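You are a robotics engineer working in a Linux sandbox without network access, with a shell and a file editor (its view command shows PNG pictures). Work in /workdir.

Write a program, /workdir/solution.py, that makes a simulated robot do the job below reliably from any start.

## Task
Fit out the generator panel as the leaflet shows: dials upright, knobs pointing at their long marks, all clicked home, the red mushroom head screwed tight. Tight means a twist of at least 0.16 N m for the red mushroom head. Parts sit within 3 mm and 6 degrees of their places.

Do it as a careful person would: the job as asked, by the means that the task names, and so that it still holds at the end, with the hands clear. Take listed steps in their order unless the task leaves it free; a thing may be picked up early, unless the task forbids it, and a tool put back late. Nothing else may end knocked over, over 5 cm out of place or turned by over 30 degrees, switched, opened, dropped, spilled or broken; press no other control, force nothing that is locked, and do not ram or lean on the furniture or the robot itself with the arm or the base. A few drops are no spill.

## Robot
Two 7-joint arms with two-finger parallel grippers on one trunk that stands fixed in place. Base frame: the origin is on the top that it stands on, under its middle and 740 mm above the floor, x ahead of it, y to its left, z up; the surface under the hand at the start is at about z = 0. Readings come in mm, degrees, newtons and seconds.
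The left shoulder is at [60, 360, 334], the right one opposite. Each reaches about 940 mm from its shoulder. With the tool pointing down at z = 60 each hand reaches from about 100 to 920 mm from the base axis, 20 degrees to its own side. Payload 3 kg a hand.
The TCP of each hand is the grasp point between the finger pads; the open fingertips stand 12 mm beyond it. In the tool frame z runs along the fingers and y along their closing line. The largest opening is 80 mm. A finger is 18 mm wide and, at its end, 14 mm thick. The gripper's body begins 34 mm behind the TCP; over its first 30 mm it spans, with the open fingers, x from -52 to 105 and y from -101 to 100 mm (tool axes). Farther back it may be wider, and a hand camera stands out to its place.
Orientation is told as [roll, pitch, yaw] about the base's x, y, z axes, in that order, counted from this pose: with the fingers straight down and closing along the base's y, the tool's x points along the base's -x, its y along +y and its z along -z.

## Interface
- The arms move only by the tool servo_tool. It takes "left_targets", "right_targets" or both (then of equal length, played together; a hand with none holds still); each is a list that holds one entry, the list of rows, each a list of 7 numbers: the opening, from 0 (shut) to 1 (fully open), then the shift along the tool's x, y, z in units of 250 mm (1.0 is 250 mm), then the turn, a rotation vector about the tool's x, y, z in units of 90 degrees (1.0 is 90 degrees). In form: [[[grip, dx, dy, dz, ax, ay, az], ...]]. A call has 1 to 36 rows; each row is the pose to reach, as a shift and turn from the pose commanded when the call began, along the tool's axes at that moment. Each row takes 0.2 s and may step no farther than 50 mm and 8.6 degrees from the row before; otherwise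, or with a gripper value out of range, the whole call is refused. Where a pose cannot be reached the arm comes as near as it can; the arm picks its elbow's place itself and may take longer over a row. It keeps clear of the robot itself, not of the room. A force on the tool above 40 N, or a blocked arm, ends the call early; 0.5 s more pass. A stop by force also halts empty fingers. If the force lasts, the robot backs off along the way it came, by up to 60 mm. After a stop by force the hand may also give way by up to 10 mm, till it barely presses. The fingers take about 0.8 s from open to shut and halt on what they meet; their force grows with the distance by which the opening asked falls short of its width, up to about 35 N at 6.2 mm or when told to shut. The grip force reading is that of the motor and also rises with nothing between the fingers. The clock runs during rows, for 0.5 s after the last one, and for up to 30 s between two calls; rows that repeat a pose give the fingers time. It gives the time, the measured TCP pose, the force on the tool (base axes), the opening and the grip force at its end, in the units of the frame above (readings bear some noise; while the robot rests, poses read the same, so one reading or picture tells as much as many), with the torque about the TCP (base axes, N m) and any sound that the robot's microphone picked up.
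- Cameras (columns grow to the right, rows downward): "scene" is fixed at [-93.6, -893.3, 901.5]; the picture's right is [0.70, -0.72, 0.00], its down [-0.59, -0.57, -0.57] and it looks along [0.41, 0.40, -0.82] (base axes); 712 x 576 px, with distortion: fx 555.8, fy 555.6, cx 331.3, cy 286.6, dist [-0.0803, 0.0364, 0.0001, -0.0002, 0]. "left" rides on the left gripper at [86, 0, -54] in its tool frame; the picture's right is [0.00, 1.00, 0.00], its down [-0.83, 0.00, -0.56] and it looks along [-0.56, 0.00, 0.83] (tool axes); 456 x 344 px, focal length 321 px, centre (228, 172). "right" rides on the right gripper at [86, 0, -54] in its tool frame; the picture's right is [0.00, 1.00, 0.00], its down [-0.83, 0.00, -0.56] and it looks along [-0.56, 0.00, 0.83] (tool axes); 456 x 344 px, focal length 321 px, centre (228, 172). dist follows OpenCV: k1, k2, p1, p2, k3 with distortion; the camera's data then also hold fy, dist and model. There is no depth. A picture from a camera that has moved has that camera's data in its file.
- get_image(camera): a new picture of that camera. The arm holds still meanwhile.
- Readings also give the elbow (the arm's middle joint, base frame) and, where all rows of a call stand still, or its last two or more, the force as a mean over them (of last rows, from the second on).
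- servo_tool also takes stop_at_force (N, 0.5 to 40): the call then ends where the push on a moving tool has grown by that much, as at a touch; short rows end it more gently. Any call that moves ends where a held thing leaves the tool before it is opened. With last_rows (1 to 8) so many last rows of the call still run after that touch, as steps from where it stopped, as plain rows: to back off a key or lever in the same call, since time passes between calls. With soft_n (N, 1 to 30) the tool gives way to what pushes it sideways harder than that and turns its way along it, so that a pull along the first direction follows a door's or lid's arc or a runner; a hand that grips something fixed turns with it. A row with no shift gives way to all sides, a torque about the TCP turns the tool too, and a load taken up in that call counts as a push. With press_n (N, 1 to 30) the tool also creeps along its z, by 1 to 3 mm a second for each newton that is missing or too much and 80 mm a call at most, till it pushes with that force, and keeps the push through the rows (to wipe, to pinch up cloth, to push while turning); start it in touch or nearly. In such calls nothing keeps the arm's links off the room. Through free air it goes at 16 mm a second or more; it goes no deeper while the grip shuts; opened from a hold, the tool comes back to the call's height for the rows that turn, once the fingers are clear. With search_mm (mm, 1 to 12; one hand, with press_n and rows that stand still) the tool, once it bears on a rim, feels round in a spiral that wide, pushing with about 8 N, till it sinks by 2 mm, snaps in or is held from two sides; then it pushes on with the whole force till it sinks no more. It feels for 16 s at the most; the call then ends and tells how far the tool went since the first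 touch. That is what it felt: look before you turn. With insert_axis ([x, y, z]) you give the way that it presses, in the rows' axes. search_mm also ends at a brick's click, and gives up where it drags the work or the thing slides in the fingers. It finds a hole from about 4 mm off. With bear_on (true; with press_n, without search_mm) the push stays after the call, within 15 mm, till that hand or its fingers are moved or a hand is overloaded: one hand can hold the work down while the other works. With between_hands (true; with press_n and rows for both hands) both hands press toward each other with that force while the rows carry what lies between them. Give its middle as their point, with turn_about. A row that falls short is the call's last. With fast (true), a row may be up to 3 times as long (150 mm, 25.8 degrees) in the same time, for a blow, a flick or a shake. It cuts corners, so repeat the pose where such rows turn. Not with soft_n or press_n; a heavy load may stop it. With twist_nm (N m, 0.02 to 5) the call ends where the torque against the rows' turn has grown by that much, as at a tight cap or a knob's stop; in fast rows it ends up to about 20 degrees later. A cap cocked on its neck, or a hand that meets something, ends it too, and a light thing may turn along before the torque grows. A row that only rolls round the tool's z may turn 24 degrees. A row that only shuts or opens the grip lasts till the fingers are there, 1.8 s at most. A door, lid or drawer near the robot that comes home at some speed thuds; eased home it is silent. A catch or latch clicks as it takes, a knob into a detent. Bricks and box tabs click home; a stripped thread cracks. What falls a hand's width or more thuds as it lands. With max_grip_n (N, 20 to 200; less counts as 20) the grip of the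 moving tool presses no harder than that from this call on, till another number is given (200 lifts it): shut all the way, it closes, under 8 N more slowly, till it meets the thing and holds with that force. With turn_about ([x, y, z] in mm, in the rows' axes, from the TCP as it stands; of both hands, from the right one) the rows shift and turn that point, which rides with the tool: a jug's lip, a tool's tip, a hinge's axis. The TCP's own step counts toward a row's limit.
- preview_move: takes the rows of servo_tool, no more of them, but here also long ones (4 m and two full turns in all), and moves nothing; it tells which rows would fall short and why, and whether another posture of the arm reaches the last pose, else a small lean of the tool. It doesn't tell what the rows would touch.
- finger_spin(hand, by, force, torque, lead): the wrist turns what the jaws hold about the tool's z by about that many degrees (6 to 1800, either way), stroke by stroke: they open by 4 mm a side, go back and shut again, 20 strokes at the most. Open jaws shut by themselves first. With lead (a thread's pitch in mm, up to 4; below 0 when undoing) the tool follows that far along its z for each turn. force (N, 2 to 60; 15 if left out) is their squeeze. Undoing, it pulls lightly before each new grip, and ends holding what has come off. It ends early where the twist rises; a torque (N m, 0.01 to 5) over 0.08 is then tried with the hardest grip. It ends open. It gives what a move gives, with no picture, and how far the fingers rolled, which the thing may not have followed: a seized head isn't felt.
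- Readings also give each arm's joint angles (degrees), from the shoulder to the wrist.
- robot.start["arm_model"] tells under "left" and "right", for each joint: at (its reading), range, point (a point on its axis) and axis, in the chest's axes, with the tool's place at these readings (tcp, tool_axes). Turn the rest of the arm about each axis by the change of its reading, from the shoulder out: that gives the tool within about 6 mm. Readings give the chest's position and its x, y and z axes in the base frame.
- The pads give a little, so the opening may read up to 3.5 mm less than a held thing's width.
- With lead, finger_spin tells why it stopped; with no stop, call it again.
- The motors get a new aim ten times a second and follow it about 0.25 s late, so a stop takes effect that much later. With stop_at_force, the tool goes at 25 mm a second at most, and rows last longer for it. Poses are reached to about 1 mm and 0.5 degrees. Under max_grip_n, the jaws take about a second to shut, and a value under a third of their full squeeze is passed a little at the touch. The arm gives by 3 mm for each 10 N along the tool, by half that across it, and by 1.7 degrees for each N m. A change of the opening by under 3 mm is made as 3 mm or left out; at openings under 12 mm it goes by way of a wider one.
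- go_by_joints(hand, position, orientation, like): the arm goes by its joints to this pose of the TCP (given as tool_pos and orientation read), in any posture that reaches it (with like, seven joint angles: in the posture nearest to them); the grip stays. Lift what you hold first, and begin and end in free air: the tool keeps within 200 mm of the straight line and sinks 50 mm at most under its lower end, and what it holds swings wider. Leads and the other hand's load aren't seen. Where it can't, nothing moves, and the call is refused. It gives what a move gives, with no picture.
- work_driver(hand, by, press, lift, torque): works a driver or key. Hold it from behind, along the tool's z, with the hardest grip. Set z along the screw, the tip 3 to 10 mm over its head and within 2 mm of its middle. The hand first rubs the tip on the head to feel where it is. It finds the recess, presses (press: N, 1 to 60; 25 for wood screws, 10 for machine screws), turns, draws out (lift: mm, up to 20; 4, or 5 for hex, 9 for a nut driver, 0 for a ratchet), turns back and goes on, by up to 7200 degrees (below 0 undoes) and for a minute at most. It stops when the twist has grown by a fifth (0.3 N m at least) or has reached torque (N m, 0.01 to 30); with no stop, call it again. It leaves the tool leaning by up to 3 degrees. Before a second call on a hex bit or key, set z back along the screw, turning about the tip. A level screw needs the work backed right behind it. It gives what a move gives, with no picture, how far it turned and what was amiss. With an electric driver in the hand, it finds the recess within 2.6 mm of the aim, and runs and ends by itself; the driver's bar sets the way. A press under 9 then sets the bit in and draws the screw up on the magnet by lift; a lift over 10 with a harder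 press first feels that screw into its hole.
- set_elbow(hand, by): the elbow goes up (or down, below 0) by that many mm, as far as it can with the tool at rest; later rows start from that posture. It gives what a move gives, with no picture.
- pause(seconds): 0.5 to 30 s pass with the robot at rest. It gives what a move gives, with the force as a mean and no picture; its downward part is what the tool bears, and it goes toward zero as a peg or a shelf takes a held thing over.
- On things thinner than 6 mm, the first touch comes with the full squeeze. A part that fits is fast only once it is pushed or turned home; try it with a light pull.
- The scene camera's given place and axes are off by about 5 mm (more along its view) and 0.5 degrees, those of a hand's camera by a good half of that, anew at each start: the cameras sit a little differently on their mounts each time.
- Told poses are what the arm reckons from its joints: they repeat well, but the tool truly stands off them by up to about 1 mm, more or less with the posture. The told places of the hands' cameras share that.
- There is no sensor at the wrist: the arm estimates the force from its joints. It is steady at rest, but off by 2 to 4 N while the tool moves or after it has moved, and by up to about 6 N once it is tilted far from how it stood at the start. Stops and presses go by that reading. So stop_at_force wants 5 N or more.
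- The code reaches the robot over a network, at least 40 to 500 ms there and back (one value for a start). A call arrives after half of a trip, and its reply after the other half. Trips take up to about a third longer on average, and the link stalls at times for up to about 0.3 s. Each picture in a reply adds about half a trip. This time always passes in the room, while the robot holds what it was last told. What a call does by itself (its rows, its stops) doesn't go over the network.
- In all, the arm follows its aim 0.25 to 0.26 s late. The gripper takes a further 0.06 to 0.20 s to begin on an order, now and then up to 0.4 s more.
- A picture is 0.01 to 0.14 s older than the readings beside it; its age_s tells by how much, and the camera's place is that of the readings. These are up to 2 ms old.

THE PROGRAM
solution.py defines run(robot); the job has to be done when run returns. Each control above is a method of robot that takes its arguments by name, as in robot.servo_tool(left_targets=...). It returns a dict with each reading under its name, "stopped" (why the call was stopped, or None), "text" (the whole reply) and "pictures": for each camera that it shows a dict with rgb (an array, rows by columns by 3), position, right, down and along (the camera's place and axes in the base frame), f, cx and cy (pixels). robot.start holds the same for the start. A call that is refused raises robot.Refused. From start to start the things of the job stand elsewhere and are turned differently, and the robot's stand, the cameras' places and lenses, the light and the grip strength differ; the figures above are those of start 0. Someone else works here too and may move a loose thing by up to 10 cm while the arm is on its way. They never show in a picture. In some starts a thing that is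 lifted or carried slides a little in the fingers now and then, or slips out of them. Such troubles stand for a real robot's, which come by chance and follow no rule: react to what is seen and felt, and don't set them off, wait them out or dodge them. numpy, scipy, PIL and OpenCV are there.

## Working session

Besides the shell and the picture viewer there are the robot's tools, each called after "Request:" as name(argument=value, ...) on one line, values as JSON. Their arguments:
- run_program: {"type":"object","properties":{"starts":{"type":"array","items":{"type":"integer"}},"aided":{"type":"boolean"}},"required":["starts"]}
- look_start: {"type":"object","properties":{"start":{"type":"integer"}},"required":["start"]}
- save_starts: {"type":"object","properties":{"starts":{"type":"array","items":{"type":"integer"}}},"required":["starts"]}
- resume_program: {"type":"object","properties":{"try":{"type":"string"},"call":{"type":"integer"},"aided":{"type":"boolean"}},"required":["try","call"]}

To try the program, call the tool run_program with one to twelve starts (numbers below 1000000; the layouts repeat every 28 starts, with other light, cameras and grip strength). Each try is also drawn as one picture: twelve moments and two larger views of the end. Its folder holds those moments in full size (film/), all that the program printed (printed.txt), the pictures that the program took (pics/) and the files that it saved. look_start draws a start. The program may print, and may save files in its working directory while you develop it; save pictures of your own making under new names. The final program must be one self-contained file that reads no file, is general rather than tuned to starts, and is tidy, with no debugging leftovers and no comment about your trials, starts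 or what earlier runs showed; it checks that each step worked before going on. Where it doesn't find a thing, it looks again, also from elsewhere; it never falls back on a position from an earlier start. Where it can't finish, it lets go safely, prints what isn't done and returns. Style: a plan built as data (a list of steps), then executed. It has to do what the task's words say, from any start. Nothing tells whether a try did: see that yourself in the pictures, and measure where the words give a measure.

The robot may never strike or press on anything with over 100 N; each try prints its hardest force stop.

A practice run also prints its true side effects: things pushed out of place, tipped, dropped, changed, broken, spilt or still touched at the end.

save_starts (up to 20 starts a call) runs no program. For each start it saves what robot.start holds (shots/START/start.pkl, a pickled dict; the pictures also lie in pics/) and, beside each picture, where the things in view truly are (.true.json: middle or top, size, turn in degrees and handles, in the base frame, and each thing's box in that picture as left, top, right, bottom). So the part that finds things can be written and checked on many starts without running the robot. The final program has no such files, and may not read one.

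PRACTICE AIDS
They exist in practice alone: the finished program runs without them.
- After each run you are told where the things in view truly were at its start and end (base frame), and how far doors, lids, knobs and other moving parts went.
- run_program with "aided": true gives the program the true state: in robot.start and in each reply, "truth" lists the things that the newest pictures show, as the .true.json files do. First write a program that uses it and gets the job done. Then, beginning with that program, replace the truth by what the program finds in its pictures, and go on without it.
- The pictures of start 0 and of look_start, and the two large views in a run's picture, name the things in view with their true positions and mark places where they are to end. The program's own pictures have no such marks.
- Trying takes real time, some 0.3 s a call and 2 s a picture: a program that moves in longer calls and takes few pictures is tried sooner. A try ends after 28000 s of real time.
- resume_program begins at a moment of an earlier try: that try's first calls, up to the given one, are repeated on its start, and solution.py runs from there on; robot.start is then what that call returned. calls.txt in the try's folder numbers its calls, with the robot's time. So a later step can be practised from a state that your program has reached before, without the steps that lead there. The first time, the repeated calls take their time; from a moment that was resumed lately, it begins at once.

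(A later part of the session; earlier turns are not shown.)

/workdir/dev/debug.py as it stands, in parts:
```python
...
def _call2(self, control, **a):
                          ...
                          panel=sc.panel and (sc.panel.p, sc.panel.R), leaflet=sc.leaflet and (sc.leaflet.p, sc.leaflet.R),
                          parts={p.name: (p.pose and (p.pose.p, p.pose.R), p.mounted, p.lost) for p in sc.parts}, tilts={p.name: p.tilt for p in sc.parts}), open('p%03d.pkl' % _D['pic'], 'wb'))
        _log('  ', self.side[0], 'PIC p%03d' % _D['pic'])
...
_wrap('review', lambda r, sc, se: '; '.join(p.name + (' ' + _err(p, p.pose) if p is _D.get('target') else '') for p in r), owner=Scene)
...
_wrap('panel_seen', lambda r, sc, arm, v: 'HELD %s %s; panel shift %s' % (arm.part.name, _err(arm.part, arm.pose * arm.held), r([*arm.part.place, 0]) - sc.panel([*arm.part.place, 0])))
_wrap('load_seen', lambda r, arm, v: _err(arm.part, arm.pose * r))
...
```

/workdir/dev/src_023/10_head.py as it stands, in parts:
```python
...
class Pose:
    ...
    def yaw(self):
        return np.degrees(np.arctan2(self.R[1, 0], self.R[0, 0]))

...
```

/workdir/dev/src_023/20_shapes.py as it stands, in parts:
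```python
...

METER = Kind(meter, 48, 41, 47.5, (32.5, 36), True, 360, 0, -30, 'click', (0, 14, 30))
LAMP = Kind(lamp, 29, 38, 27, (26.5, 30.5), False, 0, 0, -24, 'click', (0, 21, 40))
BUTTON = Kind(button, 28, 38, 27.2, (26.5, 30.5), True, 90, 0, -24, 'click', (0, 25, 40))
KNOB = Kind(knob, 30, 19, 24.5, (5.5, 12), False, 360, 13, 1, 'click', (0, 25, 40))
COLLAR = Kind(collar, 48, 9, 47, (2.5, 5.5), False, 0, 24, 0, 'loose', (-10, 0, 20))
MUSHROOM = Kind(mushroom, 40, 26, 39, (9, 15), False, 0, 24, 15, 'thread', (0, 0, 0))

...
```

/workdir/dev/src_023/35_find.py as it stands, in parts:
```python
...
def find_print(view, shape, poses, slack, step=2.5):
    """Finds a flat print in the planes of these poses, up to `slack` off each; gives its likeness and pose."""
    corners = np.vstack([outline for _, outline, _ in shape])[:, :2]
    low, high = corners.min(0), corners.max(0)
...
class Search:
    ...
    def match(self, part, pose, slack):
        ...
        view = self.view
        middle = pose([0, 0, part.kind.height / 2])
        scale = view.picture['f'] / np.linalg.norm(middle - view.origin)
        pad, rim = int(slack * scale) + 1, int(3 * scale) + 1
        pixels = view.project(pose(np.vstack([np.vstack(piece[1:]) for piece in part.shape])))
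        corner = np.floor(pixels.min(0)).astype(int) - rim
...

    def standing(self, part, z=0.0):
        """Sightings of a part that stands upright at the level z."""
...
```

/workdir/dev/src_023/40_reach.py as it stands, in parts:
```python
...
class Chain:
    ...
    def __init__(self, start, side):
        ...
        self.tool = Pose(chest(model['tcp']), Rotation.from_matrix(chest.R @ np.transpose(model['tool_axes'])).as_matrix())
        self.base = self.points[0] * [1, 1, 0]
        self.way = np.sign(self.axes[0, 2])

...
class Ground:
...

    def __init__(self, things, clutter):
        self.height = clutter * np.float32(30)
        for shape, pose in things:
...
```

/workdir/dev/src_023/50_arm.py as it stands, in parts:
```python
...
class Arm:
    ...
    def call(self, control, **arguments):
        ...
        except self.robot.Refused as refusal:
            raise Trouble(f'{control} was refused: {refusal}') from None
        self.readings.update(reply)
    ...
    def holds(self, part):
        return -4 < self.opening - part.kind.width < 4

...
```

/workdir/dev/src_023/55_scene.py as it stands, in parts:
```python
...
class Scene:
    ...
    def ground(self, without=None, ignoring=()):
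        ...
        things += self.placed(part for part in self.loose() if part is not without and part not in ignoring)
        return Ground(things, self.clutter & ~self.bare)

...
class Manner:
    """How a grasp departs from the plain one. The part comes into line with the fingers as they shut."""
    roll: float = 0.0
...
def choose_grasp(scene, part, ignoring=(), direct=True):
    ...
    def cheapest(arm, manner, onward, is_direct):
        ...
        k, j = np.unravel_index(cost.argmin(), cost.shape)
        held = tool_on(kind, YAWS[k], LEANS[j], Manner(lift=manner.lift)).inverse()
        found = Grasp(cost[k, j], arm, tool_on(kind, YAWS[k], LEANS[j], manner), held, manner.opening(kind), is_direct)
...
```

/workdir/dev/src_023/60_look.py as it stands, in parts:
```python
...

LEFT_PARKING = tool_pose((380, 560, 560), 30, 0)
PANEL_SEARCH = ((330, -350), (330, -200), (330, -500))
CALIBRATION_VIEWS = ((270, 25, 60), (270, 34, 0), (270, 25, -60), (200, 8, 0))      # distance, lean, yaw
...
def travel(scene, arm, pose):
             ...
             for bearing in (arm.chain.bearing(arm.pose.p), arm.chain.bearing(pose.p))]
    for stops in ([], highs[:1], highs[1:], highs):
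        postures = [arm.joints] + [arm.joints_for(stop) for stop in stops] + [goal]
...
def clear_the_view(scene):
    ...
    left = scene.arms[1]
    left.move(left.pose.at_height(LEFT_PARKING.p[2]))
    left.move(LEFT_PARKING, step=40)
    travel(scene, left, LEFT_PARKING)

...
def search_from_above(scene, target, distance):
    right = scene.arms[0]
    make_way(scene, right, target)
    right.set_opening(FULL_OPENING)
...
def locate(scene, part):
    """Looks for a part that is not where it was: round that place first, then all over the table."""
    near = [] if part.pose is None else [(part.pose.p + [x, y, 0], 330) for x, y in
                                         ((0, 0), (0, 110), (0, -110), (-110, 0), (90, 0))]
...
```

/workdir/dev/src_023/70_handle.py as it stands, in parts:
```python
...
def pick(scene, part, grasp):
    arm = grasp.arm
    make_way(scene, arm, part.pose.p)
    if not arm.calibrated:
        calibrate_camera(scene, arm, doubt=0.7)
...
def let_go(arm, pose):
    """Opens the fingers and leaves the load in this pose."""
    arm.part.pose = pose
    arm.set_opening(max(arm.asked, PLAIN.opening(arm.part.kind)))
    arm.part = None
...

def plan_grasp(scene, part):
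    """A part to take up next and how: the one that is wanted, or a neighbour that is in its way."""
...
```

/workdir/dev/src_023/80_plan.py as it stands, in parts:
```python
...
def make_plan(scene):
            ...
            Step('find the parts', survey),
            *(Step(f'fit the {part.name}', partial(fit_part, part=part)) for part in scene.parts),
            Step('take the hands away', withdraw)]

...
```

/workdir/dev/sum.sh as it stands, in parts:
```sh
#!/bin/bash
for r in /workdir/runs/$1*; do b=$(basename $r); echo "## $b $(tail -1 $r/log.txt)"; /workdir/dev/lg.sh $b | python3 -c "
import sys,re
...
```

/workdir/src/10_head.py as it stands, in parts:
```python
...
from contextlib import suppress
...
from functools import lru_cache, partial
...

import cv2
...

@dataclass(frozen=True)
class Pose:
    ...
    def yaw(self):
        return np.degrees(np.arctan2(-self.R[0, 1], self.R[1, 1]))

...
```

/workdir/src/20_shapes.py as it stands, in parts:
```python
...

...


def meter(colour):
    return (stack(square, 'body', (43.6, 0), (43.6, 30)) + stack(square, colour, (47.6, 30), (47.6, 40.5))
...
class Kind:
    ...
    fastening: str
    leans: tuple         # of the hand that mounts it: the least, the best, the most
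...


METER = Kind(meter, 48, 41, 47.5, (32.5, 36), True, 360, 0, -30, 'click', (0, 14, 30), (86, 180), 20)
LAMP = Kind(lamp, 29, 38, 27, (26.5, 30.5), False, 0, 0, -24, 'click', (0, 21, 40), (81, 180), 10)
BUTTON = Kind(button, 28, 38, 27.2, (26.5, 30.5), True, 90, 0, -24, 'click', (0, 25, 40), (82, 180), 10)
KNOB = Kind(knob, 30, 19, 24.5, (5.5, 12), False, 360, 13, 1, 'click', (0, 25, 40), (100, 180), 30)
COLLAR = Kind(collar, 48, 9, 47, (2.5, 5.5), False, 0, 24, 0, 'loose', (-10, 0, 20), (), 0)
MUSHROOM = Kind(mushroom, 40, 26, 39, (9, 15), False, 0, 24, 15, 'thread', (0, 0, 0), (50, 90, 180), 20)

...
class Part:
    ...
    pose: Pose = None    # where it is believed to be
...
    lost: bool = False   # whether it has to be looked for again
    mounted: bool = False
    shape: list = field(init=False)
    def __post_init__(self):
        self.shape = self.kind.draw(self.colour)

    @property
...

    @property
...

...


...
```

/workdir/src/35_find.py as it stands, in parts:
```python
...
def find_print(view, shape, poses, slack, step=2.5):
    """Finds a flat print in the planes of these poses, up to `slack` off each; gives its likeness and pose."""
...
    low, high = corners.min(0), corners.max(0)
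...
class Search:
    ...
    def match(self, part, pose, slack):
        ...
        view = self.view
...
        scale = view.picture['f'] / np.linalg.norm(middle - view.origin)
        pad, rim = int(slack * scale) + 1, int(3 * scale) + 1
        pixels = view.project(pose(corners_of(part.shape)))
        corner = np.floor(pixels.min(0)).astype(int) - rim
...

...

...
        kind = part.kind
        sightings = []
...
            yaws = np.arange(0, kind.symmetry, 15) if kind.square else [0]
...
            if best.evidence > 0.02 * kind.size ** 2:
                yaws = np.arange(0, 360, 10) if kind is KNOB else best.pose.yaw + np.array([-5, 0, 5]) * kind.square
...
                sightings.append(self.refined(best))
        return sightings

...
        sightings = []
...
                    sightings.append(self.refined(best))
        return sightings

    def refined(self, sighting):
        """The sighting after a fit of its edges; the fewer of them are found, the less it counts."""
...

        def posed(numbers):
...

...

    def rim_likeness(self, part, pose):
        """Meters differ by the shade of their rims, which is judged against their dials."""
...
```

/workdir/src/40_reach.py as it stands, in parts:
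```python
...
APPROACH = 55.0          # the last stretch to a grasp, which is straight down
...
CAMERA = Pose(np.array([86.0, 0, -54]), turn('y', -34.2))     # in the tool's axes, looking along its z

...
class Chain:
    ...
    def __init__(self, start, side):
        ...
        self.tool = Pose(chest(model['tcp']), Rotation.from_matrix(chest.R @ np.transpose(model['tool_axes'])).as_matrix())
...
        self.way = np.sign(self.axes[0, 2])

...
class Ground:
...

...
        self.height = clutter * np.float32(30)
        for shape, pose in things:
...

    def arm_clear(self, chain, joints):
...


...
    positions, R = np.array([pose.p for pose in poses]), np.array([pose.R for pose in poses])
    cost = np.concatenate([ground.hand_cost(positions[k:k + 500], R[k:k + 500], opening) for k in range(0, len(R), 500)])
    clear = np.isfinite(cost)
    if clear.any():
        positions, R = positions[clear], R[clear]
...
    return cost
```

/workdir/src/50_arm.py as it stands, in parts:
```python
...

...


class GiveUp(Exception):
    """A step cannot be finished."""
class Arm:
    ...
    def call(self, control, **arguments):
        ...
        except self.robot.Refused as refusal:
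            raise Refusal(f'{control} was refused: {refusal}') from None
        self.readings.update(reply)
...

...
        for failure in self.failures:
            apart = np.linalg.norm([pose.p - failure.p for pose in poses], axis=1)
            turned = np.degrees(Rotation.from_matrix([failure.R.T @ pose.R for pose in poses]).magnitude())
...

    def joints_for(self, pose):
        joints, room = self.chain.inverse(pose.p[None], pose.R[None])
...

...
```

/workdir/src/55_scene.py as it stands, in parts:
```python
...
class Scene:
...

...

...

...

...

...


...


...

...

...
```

```bash
cd /workdir; cp -r src /workdir/dev/src_023
cat > /tmp/edit.py <<'E'
import sys;sys.path.insert(0,'/workdir/dev')
from ed import *
sub('10_head.py','from dataclasses import dataclass, field\n','from copy import copy\nfrom dataclasses import dataclass, field, replace\n')
sub('10_head.py','from functools import lru_cache, partial\n','from functools import lru_cache, partial\nfrom itertools import product\n')
sub('10_head.py','np.arctan2(self.R[1, 0], self.R[0, 0])','np.arctan2(-self.R[0, 1], self.R[1, 1])')

# shapes
sub('20_shapes.py','''    leans: tuple         # of the hand that mounts it: the least, the best, the most
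''','''    leans: tuple         # of the hand that mounts it: the least, the best, the most
    rests: tuple         # the tilts at which it may lie once it has toppled
    steady: float        # the greatest tilt from which it is sure to fall back on its foot
''')
sub('20_shapes.py',"'click', (0, 14, 30))","'click', (0, 14, 30), (86, 180), 20)")
sub('20_shapes.py',"'click', (0, 21, 40))","'click', (0, 21, 40), (81, 180), 10)")
sub('20_shapes.py',"True, 90, 0, -24, 'click', (0, 25, 40))","True, 90, 0, -24, 'click', (0, 25, 40), (82, 180), 10)")
sub('20_shapes.py',"13, 1, 'click', (0, 25, 40))","13, 1, 'click', (0, 25, 40), (100, 180), 30)")
sub('20_shapes.py',"'loose', (-10, 0, 20))","'loose', (-10, 0, 20), (), 0)")
sub('20_shapes.py',"'thread', (0, 0, 0))","'thread', (0, 0, 0), (50, 90, 180), 20)")
sub('20_shapes.py','''    lost: bool = False   # whether it has to be looked for again
''','''    tilt: float = 0.0    # at which it last lay on the table
    lost: bool = False   # whether it has to be looked for again
''')
sub('20_shapes.py','''        self.shape = self.kind.draw(self.colour)
''','''        self.shape = self.kind.draw(self.colour)

    @property
    def middle(self):
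        return np.array([0, 0, self.kind.height / 2])

    @property
    def spot(self):
        """The point of the table under its middle."""
        return self.pose(self.middle) * [1, 1, 0]

    def lying(self, tilt):
        """Its pose with its middle over the origin, its head tilted toward x and its lowest point on the table."""
        tilted = Pose(np.zeros(3), turn('y', tilt))
        return tilted.shifted(-np.array([tilted(self.middle)[0], 0, tilted(corners_of(self.shape))[:, 2].min()]))
''')
sub('20_shapes.py','''def meter(colour):''','''def corners_of(shape):
    return np.vstack([outline for _, *outlines in shape for outline in outlines])


def meter(colour):''')

# finding
sub('35_find.py',"    corners = np.vstack([outline for _, outline, _ in shape])[:, :2]","    corners = corners_of(shape)[:, :2]")
sub('35_find.py',"middle = pose([0, 0, part.kind.height / 2])","middle = pose(part.middle)")
sub('35_find.py',"pose(np.vstack([np.vstack(piece[1:]) for piece in part.shape]))","pose(corners_of(part.shape))")
between('35_find.py','    def standing(self, part, z=0.0):','    def rim_likeness(','''    def best_match(self, part, poses, slack):
        return max((self.match(part, pose, slack) for pose in poses), key=evidence_of)

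    def standing(self, part):
        """Sightings of a part that stands upright on the table."""
        kind = part.kind
        sightings = []
        for x, y, _ in self.hints(part, ('dial',) if kind is METER else (part.colour,), kind.height, most=6):
            yaws = np.arange(0, kind.symmetry, 15) if kind.square else [0]
            best = self.best_match(part, [Pose.upright(x, y, 0, yaw) for yaw in yaws], 12)
            if best.evidence > 0.02 * kind.size ** 2:
                yaws = np.arange(0, 360, 10) if kind is KNOB else best.pose.yaw + np.array([-5, 0, 5]) * kind.square
                best = self.best_match(part, [Pose.upright(*best.pose.p, yaw) for yaw in set(yaws)], 2)
                sightings.append(self.refined(best))
        return sightings

    def toppled(self, part):
        """Sightings of a part that lies on its side or stands on its head."""
        sightings = []
        for spot in self.hints(part, (part.colour, 'body'), part.kind.size / 2, most=4):
            for tilt in part.kind.rests:
                yaws = range(0, 360 if tilt < 180 else 90 if part.kind.square else 1, 15)
                best = self.best_match(part, [Pose.upright(*spot[:2], 0, yaw) * part.lying(tilt) for yaw in yaws], 18)
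                if best.evidence > 0.02 * part.kind.size ** 2:
                    sightings.append(self.refined(best))
        return sightings

    def refined(self, sighting):
        """The sighting after a fit of its edges; the fewer of them are found, the less it counts."""
        part, pose = sighting.part, sighting.pose

        def posed(numbers):
            return pose.nudged(np.r_[numbers[:2], 0, 0, 0, numbers[2]], about=pose(part.middle))

        spread = (3, 3, 8 if part.kind.symmetry or 1 < pose.tilt < 179 else 0.01)
        numbers, share = fit(self.view, part.shape, posed, spread, self.hidden, reaches=(2, 1.5))
        if part.kind is METER and pose.tilt < 1:
            share *= self.rim_likeness(part, posed(numbers))
        return Sighting(part, posed(numbers), sighting.evidence * share, sighting.seen)

''')

# reach
sub('40_reach.py','''CAMERA = Pose(''','''FACING = 20.0            # the bearing in which the right arm waits, which turns its wide shoulder out of the left one's way
CAMERA = Pose(''')
sub('40_reach.py','''    def __init__(self, things, clutter):
''','''    def __init__(self, things, clutter, shoulder):
        self.shoulder = shoulder + np.outer(np.linspace(-75, 75, 7), turn('z', FACING)[:, 1])
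''')
between('40_reach.py','    def arm_clear(self','','''    def arm_clear(self, chain, joints):
        """Whether the forearm and the wrist, which bulges along its axis, keep off things and off the waiting arm."""
        _, _, points, axes = chain.forward(joints)
        forearm = np.stack([points[:, 4] + share * (points[:, 3] - points[:, 4]) for share in np.linspace(0, 0.4, 5)], 1)
        links = np.hstack([forearm, points[:, 4:7:2].mean(1, keepdims=True)])
        bulge = np.hstack([forearm[:, :3] + side * axes[:, 5:6] for side in (-78, 78)])
        apart = np.linalg.norm(bulge[:, :, None] - self.shoulder, axis=-1).min((1, 2))
        return (self.gap(links, 58).min(1) > 58) & (apart > 120)


def reach_costs(chain, ground, poses, opening, from_above=True):
    """What each pose costs an arm, which as a rule comes down to it from above; infinite where it cannot."""
    positions, R = np.array([pose.p for pose in poses]), np.array([pose.R for pose in poses])
    cost = np.concatenate([ground.hand_cost(positions[k:k + 500], R[k:k + 500], opening) for k in range(0, len(R), 500)])
    clear = np.isfinite(cost)
    if clear.any():
        positions, R = positions[clear], R[clear]
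        higher = [positions + UP * np.clip(HOVER - positions[:, 2:], 0, APPROACH), chain.above(positions)]
        joints, room, twist = None, np.inf, 0
        for level in [positions] + higher * from_above:
            joints, room_here = chain.inverse(level, R, joints)
            room = np.minimum(room, np.where(ground.arm_clear(chain, joints), room_here, 0))
            twist = np.maximum(twist, abs(joints[:, 4]))
        cost[clear] += np.where(room > 1, (twist / 40) ** 2 + 4 / np.maximum(room, 1), np.inf)
    return cost
''')
sub('40_reach.py',"        self.base = self.points[0] * [1, 1, 0]\n","        self.shoulder, self.base = self.points[0], self.points[0] * [1, 1, 0]\n")
sub('40_reach.py',"    return tool_pose(","    return tool_pose(") if False else None

# arm
between('50_arm.py','    def costs(self','    def joints_for(','''    def costs(self, ground, poses, opening, from_above=True):
        """What each of these tool poses costs: dear near one where the arm has failed, barred where it has twice."""
        blame = np.zeros(len(poses))
        for failure in self.failures:
            apart = np.linalg.norm([pose.p - failure.p for pose in poses], axis=1)
            turned = np.degrees(Rotation.from_matrix([failure.R.T @ pose.R for pose in poses]).magnitude())
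            blame += np.exp(-(apart / 50) ** 2 - (turned / 18) ** 2)
        return reach_costs(self.chain, ground, poses, opening, from_above) + np.where(blame < 1.3, 25 * blame, np.inf)

''')
sub('50_arm.py',"return -4 < self.opening - part.kind.width < 4","return -4 < self.opening - part.kind.width < 7")

# scene
sub('55_scene.py',"        return Ground(things, self.clutter & ~self.bare)","        return Ground(things, self.clutter & ~self.bare, self.arms[0].chain.shoulder)")
sub('55_scene.py','''    def loose(self):''','''    def ahead(self, part):
        """The scene as it will be when a part's turn comes."""
        later, count = copy(self), self.parts.index(part)
        later.parts = [replace(done, pose=self.home(done), mounted=True) for done in self.parts[:count]] + self.parts[count:]
        return later

    def loose(self):''')
between('55_scene.py','        moved = [sighting for part in others','    def free_spots(','''        moved = [sighting for part in others for sighting in search.standing(part) + (search.toppled(part) if part.lost else [])
                 if sighting.seen > 0.9 and sighting.convinces(1.2)
                 and (part.lost or part.pose is None or np.linalg.norm(sighting.pose.p - part.pose.p) < 130)]
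        shown = known + share_out(moved)
        for sighting in shown:
            if sighting.seen > 0.8:
                part = sighting.part
                part.pose, part.tilt, part.lost = sighting.pose, round(sighting.pose.tilt), False
        return [sighting.part for sighting in shown]

''')
sub('55_scene.py','''def tool_on(kind, yaw, lean, manner=PLAIN):
    """The tool's pose in the axes of an upright part."""
    lowest = 12 * np.cos(np.radians(lean)) + 9 * abs(np.sin(np.radians(lean)))
    return tool_pose([0, 0, kind.finger_tips[0] + lowest + manner.lift], yaw + manner.skew, lean, manner.roll)
''','''def tip_depth(lean):
    """How far the fingers reach below the TCP."""
    return 12 * np.cos(np.radians(lean)) + 9 * abs(np.sin(np.radians(lean)))


def tool_on(kind, yaw, lean, manner=PLAIN):
    """The tool's pose in the axes of an upright part."""
    return tool_pose([0, 0, kind.finger_tips[0] + tip_depth(lean) + manner.lift], yaw + manner.skew, lean, manner.roll)
''')
sub('55_scene.py','''"""How a grasp departs from the plain one. The part comes into line with the fingers as they shut."""''',
 '''"""How a grasp departs from the plain one. The part comes partly into line with the fingers as they shut."""''')
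sub('55_scene.py',"Manner(lift=manner.lift)).inverse()","Manner(manner.roll / 2, manner.skew / 2, manner.lift)).inverse()")
sub('55_scene.py','''def choose_grasp(scene, part, ignoring=(), direct=True):
    """The cheapest grasp by which a part gets on to the panel, or else to a place from which it can."""
    ground, kind = scene.ground(part, ignoring), part.kind
    best = Grasp(np.inf)
''','''def landings(scene, part, count, yaws):
    """Poses in which a part may be let go on the table, and their costs. One that has toppled is turned up by steps."""
    tilts = {0: 0}
    if part.tilt:
        tilts = {tilt: tilt / 3 for tilt in range(0, part.kind.steady + 1, 10)} | {part.tilt: 30}
    if part.tilt == 180:
        tilts |= {90: 12, 105: 15}
    rests = [(part.lying(tilt), cost) for tilt, cost in tilts.items()]
    found = [(Pose.upright(*spot, yaw) * rest, cost + k + awkwardness(scene, part, spot, yaw) * (not part.tilt))
             for k, spot in enumerate(scene.free_spots(part, count)) for yaw in yaws for rest, cost in rests]
    return [pose for pose, _ in found], np.array([cost for _, cost in found])


def righting_grasp(scene, ground, part):
    """The cheapest grasp across a toppled part's head by which it can be stood up, or at least be laid down better."""
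    best, opening = Grasp(np.inf), PLAIN.opening(part.kind) + 8
    rest = part.lying(part.tilt)
    turns = [0] if part.tilt < 180 else range(0, 360, 90 if part.kind.square else 15)
    frames = [Pose.upright(*part.spot, part.pose.yaw + turned) for turned in turns]
    ends, extra = landings(scene, part, 2, YAWS[::3])
    for arm, side, lean in product(scene.arms if ends else (), (0, 180), np.arange(-35, 61, 5)):
        tool = tool_pose(rest([0, 0, part.kind.finger_tips[0] + 4]), side, lean)
        tool = tool.shifted(-6 * tool.R[:, 2])
        tool = tool.at_height(max(tool.p[2], tip_depth(lean) + 3))
        cost = arm.costs(ground, [frame * tool for frame in frames], opening) + RELAY_COST[arm.side]
        if cost.min() < best.cost:
            held = tool.inverse() * rest
            cost += np.min(arm.costs(ground, [end * held.inverse() for end in ends], opening) + extra)
            if cost.min() < best.cost:
                best = Grasp(cost.min(), arm, part.pose.inverse() * frames[cost.argmin()] * tool, held, opening)
    return best


def choose_grasp(scene, part, ignoring=(), direct=True):
    """The cheapest grasp by which a part gets on to the panel, or else to a place from which it can."""
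    ground, kind = scene.ground(part, ignoring), part.kind
    if part.tilt:
        return righting_grasp(scene, ground, part)
    best = Grasp(np.inf)
''')

# looking
sub('60_look.py',"LEFT_PARKING = tool_pose((380, 560, 560), 30, 0)\n","PARKING = {'left': (320, 200, 560, 30), 'right': (244, 89, 760, FACING)}            # from each arm's base, and yaw\n")
between('60_look.py','    for stops in ([], highs[:1]','def look_at(','''    routes = [[], highs[:1], highs[1:], highs]
    for stops in routes:
        postures = [arm.joints] + [arm.joints_for(stop) for stop in stops] + [goal]
        if stops is highs or all(way_is_clear(ground, arm, *leg) for leg in zip(postures, postures[1:])):
            break
    try:
        for stop in stops + [pose]:
            arm.swing(stop)
    except Refusal:
        for stop in highs[1:] + [pose]:
            arm.swing(stop)


def parking(arm):
    *place, yaw = PARKING[arm.side]
    return tool_pose(arm.chain.base + place, yaw, 0)


def make_way(scene, arm):
    """Parks the other arm."""
    for other in scene.arms:
        if other is not arm:
            travel(scene, other, parking(other))


''')
sub('60_look.py','''    left.move(left.pose.at_height(LEFT_PARKING.p[2]))
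    left.move(LEFT_PARKING, step=40)
    travel(scene, left, LEFT_PARKING)''','''    left.move(left.pose.at_height(parking(left).p[2]))
    left.move(parking(left), step=40)
    travel(scene, left, parking(left))''')
sub('60_look.py',"make_way(scene, right, target)","make_way(scene, right)")
sub('60_look.py',"[(part.pose.p + [x, y, 0], 330)","[(part.spot + [x, y, 0], 330)")
sub('60_look.py','''    raise GiveUp(f'the {part.name} is not in sight')''','''    part.pose, part.lost = None, False
    raise GiveUp(f'the {part.name} is not in sight')''')
sub('60_look.py','''    near = [] if part.pose is None''','''    part.lost = True
    near = [] if part.pose is None''')
sub('50_arm.py','''class GiveUp(Exception):''','''class Refusal(Trouble):
    """The robot would not do a move."""


class GiveUp(Exception):''')
sub('50_arm.py',"raise Trouble(f'{control} was refused","raise Refusal(f'{control} was refused")

# handling
sub('70_handle.py',"    make_way(scene, arm, part.pose.p)\n","    make_way(scene, arm)\n")
sub('70_handle.py','''    arm.part.pose = pose
    arm.set_opening(''','''    arm.part.pose, arm.part.lost = pose, bool(arm.part.tilt)
    arm.set_opening(''')
between('70_handle.py','    part = arm.part\n    spots = scene.free_spots','    if pose is None:','''    part = arm.part
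    pose = cheapest_pose(scene, arm, *landings(scene, part, 5, YAWS))
''')
between('70_handle.py','def plan_grasp(scene, part):','','''# ---------------------------------------------------------------- making room

SWEEP = 100.0


def plan_sweep(scene, part, broom):
    """The tool's way by which the left hand pushes a part out of a narrow place with the flat side of a meter.

    The hand comes in over the place where it will end and passes back over the part.
    """
    left, ground = scene.arms[1], scene.ground(part, ignoring=[broom])
    back = part.kind.size * 0.7 + broom.kind.size / 2 + 4
    load, ways = skin(broom.shape), []
    for yaw, sign, tilt, aside in product(range(0, 360, 10), (1, -1), range(-25, 26, 5), (0, 8, -8)):
        frame = Pose.upright(*part.spot, yaw)
        ahead = sign * frame.R[:, 1]
        poses = [(frame * broom.lying(tilt)).shifted(frame.R[:, 0] * aside + ahead * along + 8 * UP)
                 for along in np.linspace(-back, SWEEP - back, 4)]
        track = np.vstack([part.pose(corners_of(part.shape)) * [1, 1, 0] + ahead * along for along in range(10, 101, 10)])
        if ground.gap(track, 1).min() == 0 and min(ground.gap(pose(load), 1).min() for pose in poses) > 2:
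            tools = [pose * tool_on(broom.kind, 0, 0) for pose in poses]
            ways.append([tool.shifted(UP * part.kind.height) for tool in tools[::-3]] + tools)
    if not ways:
        return None
    cost = left.costs(ground, sum(ways, []), broom.kind.width, from_above=False).reshape(len(ways), -1).max(1)
    cost += left.costs(ground, [way[-1] for way in ways], broom.kind.width)
    cost -= np.linalg.norm([way[-1].p - scene.arms[0].chain.base for way in ways], axis=1) / 10
    return ways[cost.argmin()] if np.isfinite(cost.min()) else None


def broom_grasp(scene, broom):
    left, kind = scene.arms[1], broom.kind
    tools = [tool_on(kind, yaw, 0) for yaw in range(0, 360, 90)]
    cost = left.costs(scene.ground(broom), [broom.pose * tool for tool in tools], PLAIN.opening(kind))
    tool = tools[cost.argmin()]
    return Grasp(cost.min(), left, tool, tool.inverse(), PLAIN.opening(kind)) if np.isfinite(cost.min()) else None


def sweep(scene, arm, part, way):
    go_above(scene, arm, way[-1])
    check_hold(arm)
    try:
        arm.arrive(way[0])
        arm.arrive(way[1], step=8, stop_at_force=10)
        part.lost = True
        arm.arrive(way[2], step=4, stop_at_force=8)
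        arm.arrive(way[-1], step=4, stop_at_force=10)
    except Trouble:
        arm.failures.append(way[2])
        arm.move(arm.pose.at_height(way[0].p[2]), way[0], step=10)
        raise
    finally:
        part.pose = part.pose.shifted((arm.pose.p - way[2].p) * [0.8, 0.8, 0])


def make_room(scene, part):
    """For a part that no hand gets at: takes up a neighbour that is in the way, or else pushes the part out."""
    others = [other for other in scene.loose() if other is not part and other.pose is not None]
    for other in others:
        if np.linalg.norm(other.spot - part.spot) < 130 and choose_grasp(scene, part, ignoring=[other]).arm:
            grasp = choose_grasp(scene, other, direct=False)
            if grasp.arm:
                return pick(scene, other, grasp)
    for broom in others:
        grasp = broom.kind is METER and not broom.tilt and broom_grasp(scene, broom)
        way = grasp and plan_sweep(scene, part, broom)
        if way:
            pick(scene, broom, grasp)
            return sweep(scene, grasp.arm, part, way)
    raise GiveUp(f'no hand can get at the {part.name}')


# ---------------------------------------------------------------- the steps

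def persist(scene, part, attempt):
    """Makes attempts at a part, each from whatever state the last one has left, till one says that it is done."""
    for _ in range(14):
        try:
            empty_hands(scene)
            for other in scene.loose():
                if other.lost and other is not part:
                    with suppress(GiveUp):
                        locate(scene, other)
            if part.lost or part.pose is None:
                locate(scene, part)
            if attempt(scene, part):
                return
        except Trouble as trouble:
            print(f'{part.name}: {trouble}')
    raise GiveUp('too many attempts have failed')


def empty_hands(scene):
    for arm in scene.arms:
        if arm.part:
            set_down(scene, arm)


def try_to_fit(scene, part):
    grasp = choose_grasp(scene, part)
    if not grasp.arm:
        return make_room(scene, part)
    pick(scene, part, grasp)
    return grasp.direct and mount(scene, grasp.arm)


def try_to_free(scene, part):
    if choose_grasp(scene.ahead(part), part, ignoring=scene.loose()).arm:
        return True
    grasp = choose_grasp(scene, part, direct=False)
    return pick(scene, part, grasp) if grasp.arm else make_room(scene, part)


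def fit_part(scene, part):
    persist(scene, part, try_to_fit)


def free_hemmed_in(scene):
    """Moves the parts that no hand would get at in their turn, while there is room and a meter to push them with."""
    for part in scene.loose():
        if part.pose is not None and part.kind is not METER:
            persist(scene, part, try_to_free)
''')
between('80_plan.py','def withdraw(scene):','@dataclass','''def withdraw(scene):
    empty_hands(scene)
    for arm in scene.arms:
        make_way(scene, arm)


''')
sub('80_plan.py','''    return [Step('park''','''    fittings = [Step(f'fit the {part.name}', partial(fit_part, part=part)) for part in scene.parts]
    last_meter = max(k for k, part in enumerate(scene.parts) if part.kind is METER)
    return [Step('park''')
sub('80_plan.py','''            *(Step(f'fit the {part.name}', partial(fit_part, part=part)) for part in scene.parts),
''','''            *fittings[:last_meter],
            Step('free the parts that are hemmed in', free_hemmed_in),
            *fittings[last_meter:],
''')
between('/workdir/dev/debug.py','def _pg(r, sc, part):',"_wrap('panel_seen'",'''def _pk(sc, part, g):
    _D['target'] = part
    _log('plan_grasp', '%s cost %.1f %s %s %s tilt %s' % (part.name, g.cost, g.arm.side, _desc(part.pose * g.tool), 'direct' if g.direct else 'RELAY', part.tilt))
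_wrap('pick', before=_pk)
_wrap('locate', before=lambda sc, part: (_D.__setitem__('target', part), _log('LOCATE', part.name)))
_wrap('sweep', before=lambda sc, arm, part, way: _log('SWEEP', part.name, _desc(way[2]), _desc(way[-1])))
_wrap('free_hemmed_in', lambda r, sc: '')
''')
sub('/workdir/dev/debug.py',"parts={p.name: (p.pose and (p.pose.p, p.pose.R), p.mounted, p.lost) for p in sc.parts})","parts={p.name: (p.pose and (p.pose.p, p.pose.R), p.mounted, p.lost) for p in sc.parts}, tilts={p.name: p.tilt for p in sc.parts})")
E
python /tmp/edit.py && ./build.sh d; cd dev; cat > w7.py <<'E'
from p3 import *
def test(s,name,pos=None,n=2):
    sc=scene_of(s);part=[p for p in sc.parts if p.name==name][0]
    for p in sc.parts[:n]: p.pose=sc.home(p);p.mounted=True
    if pos: part.pose=Pose.upright(*pos)
    t=time.time();g=choose_grasp(sc,part,direct=False);print(s,name,part.pose.p,'grasp now',g.arm and g.arm.side,'%.1fs'%(time.time()-t))
    b=sc.parts[2];t=time.time();g=broom_grasp(sc,b);w=plan_sweep(sc,part,b);print('  broom',g and g.cost,'%.1fs'%(time.time()-t))
    for x in w or []: print('    ',x.p,desc(x))
test(12,'blue knob');test(0,'blue knob',(196,-370));test(22,'black meter',(185,-350,0,20),0)
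E
python w7.py
```

```text
12 blue knob [ 177. -341.    0.] grasp now None 2.1s
  broom 0.0723289242157745 0.9s
0 blue knob [ 196. -370.    0.] grasp now None 2.4s
  broom 0.08124937425697344 1.0s
22 black meter [ 185. -350.    0.] grasp now None 1.9s
  broom 0.07351556359389959 0.7s
```

```bash
cd /workdir; wc -l src/*.py
```

```text
   71 src/10_head.py
  178 src/20_shapes.py
  159 src/30_vision.py
  250 src/35_find.py
  178 src/40_reach.py
  133 src/50_arm.py
  259 src/55_scene.py
  163 src/60_look.py
  346 src/70_handle.py
   40 src/80_plan.py
 1777 total
```

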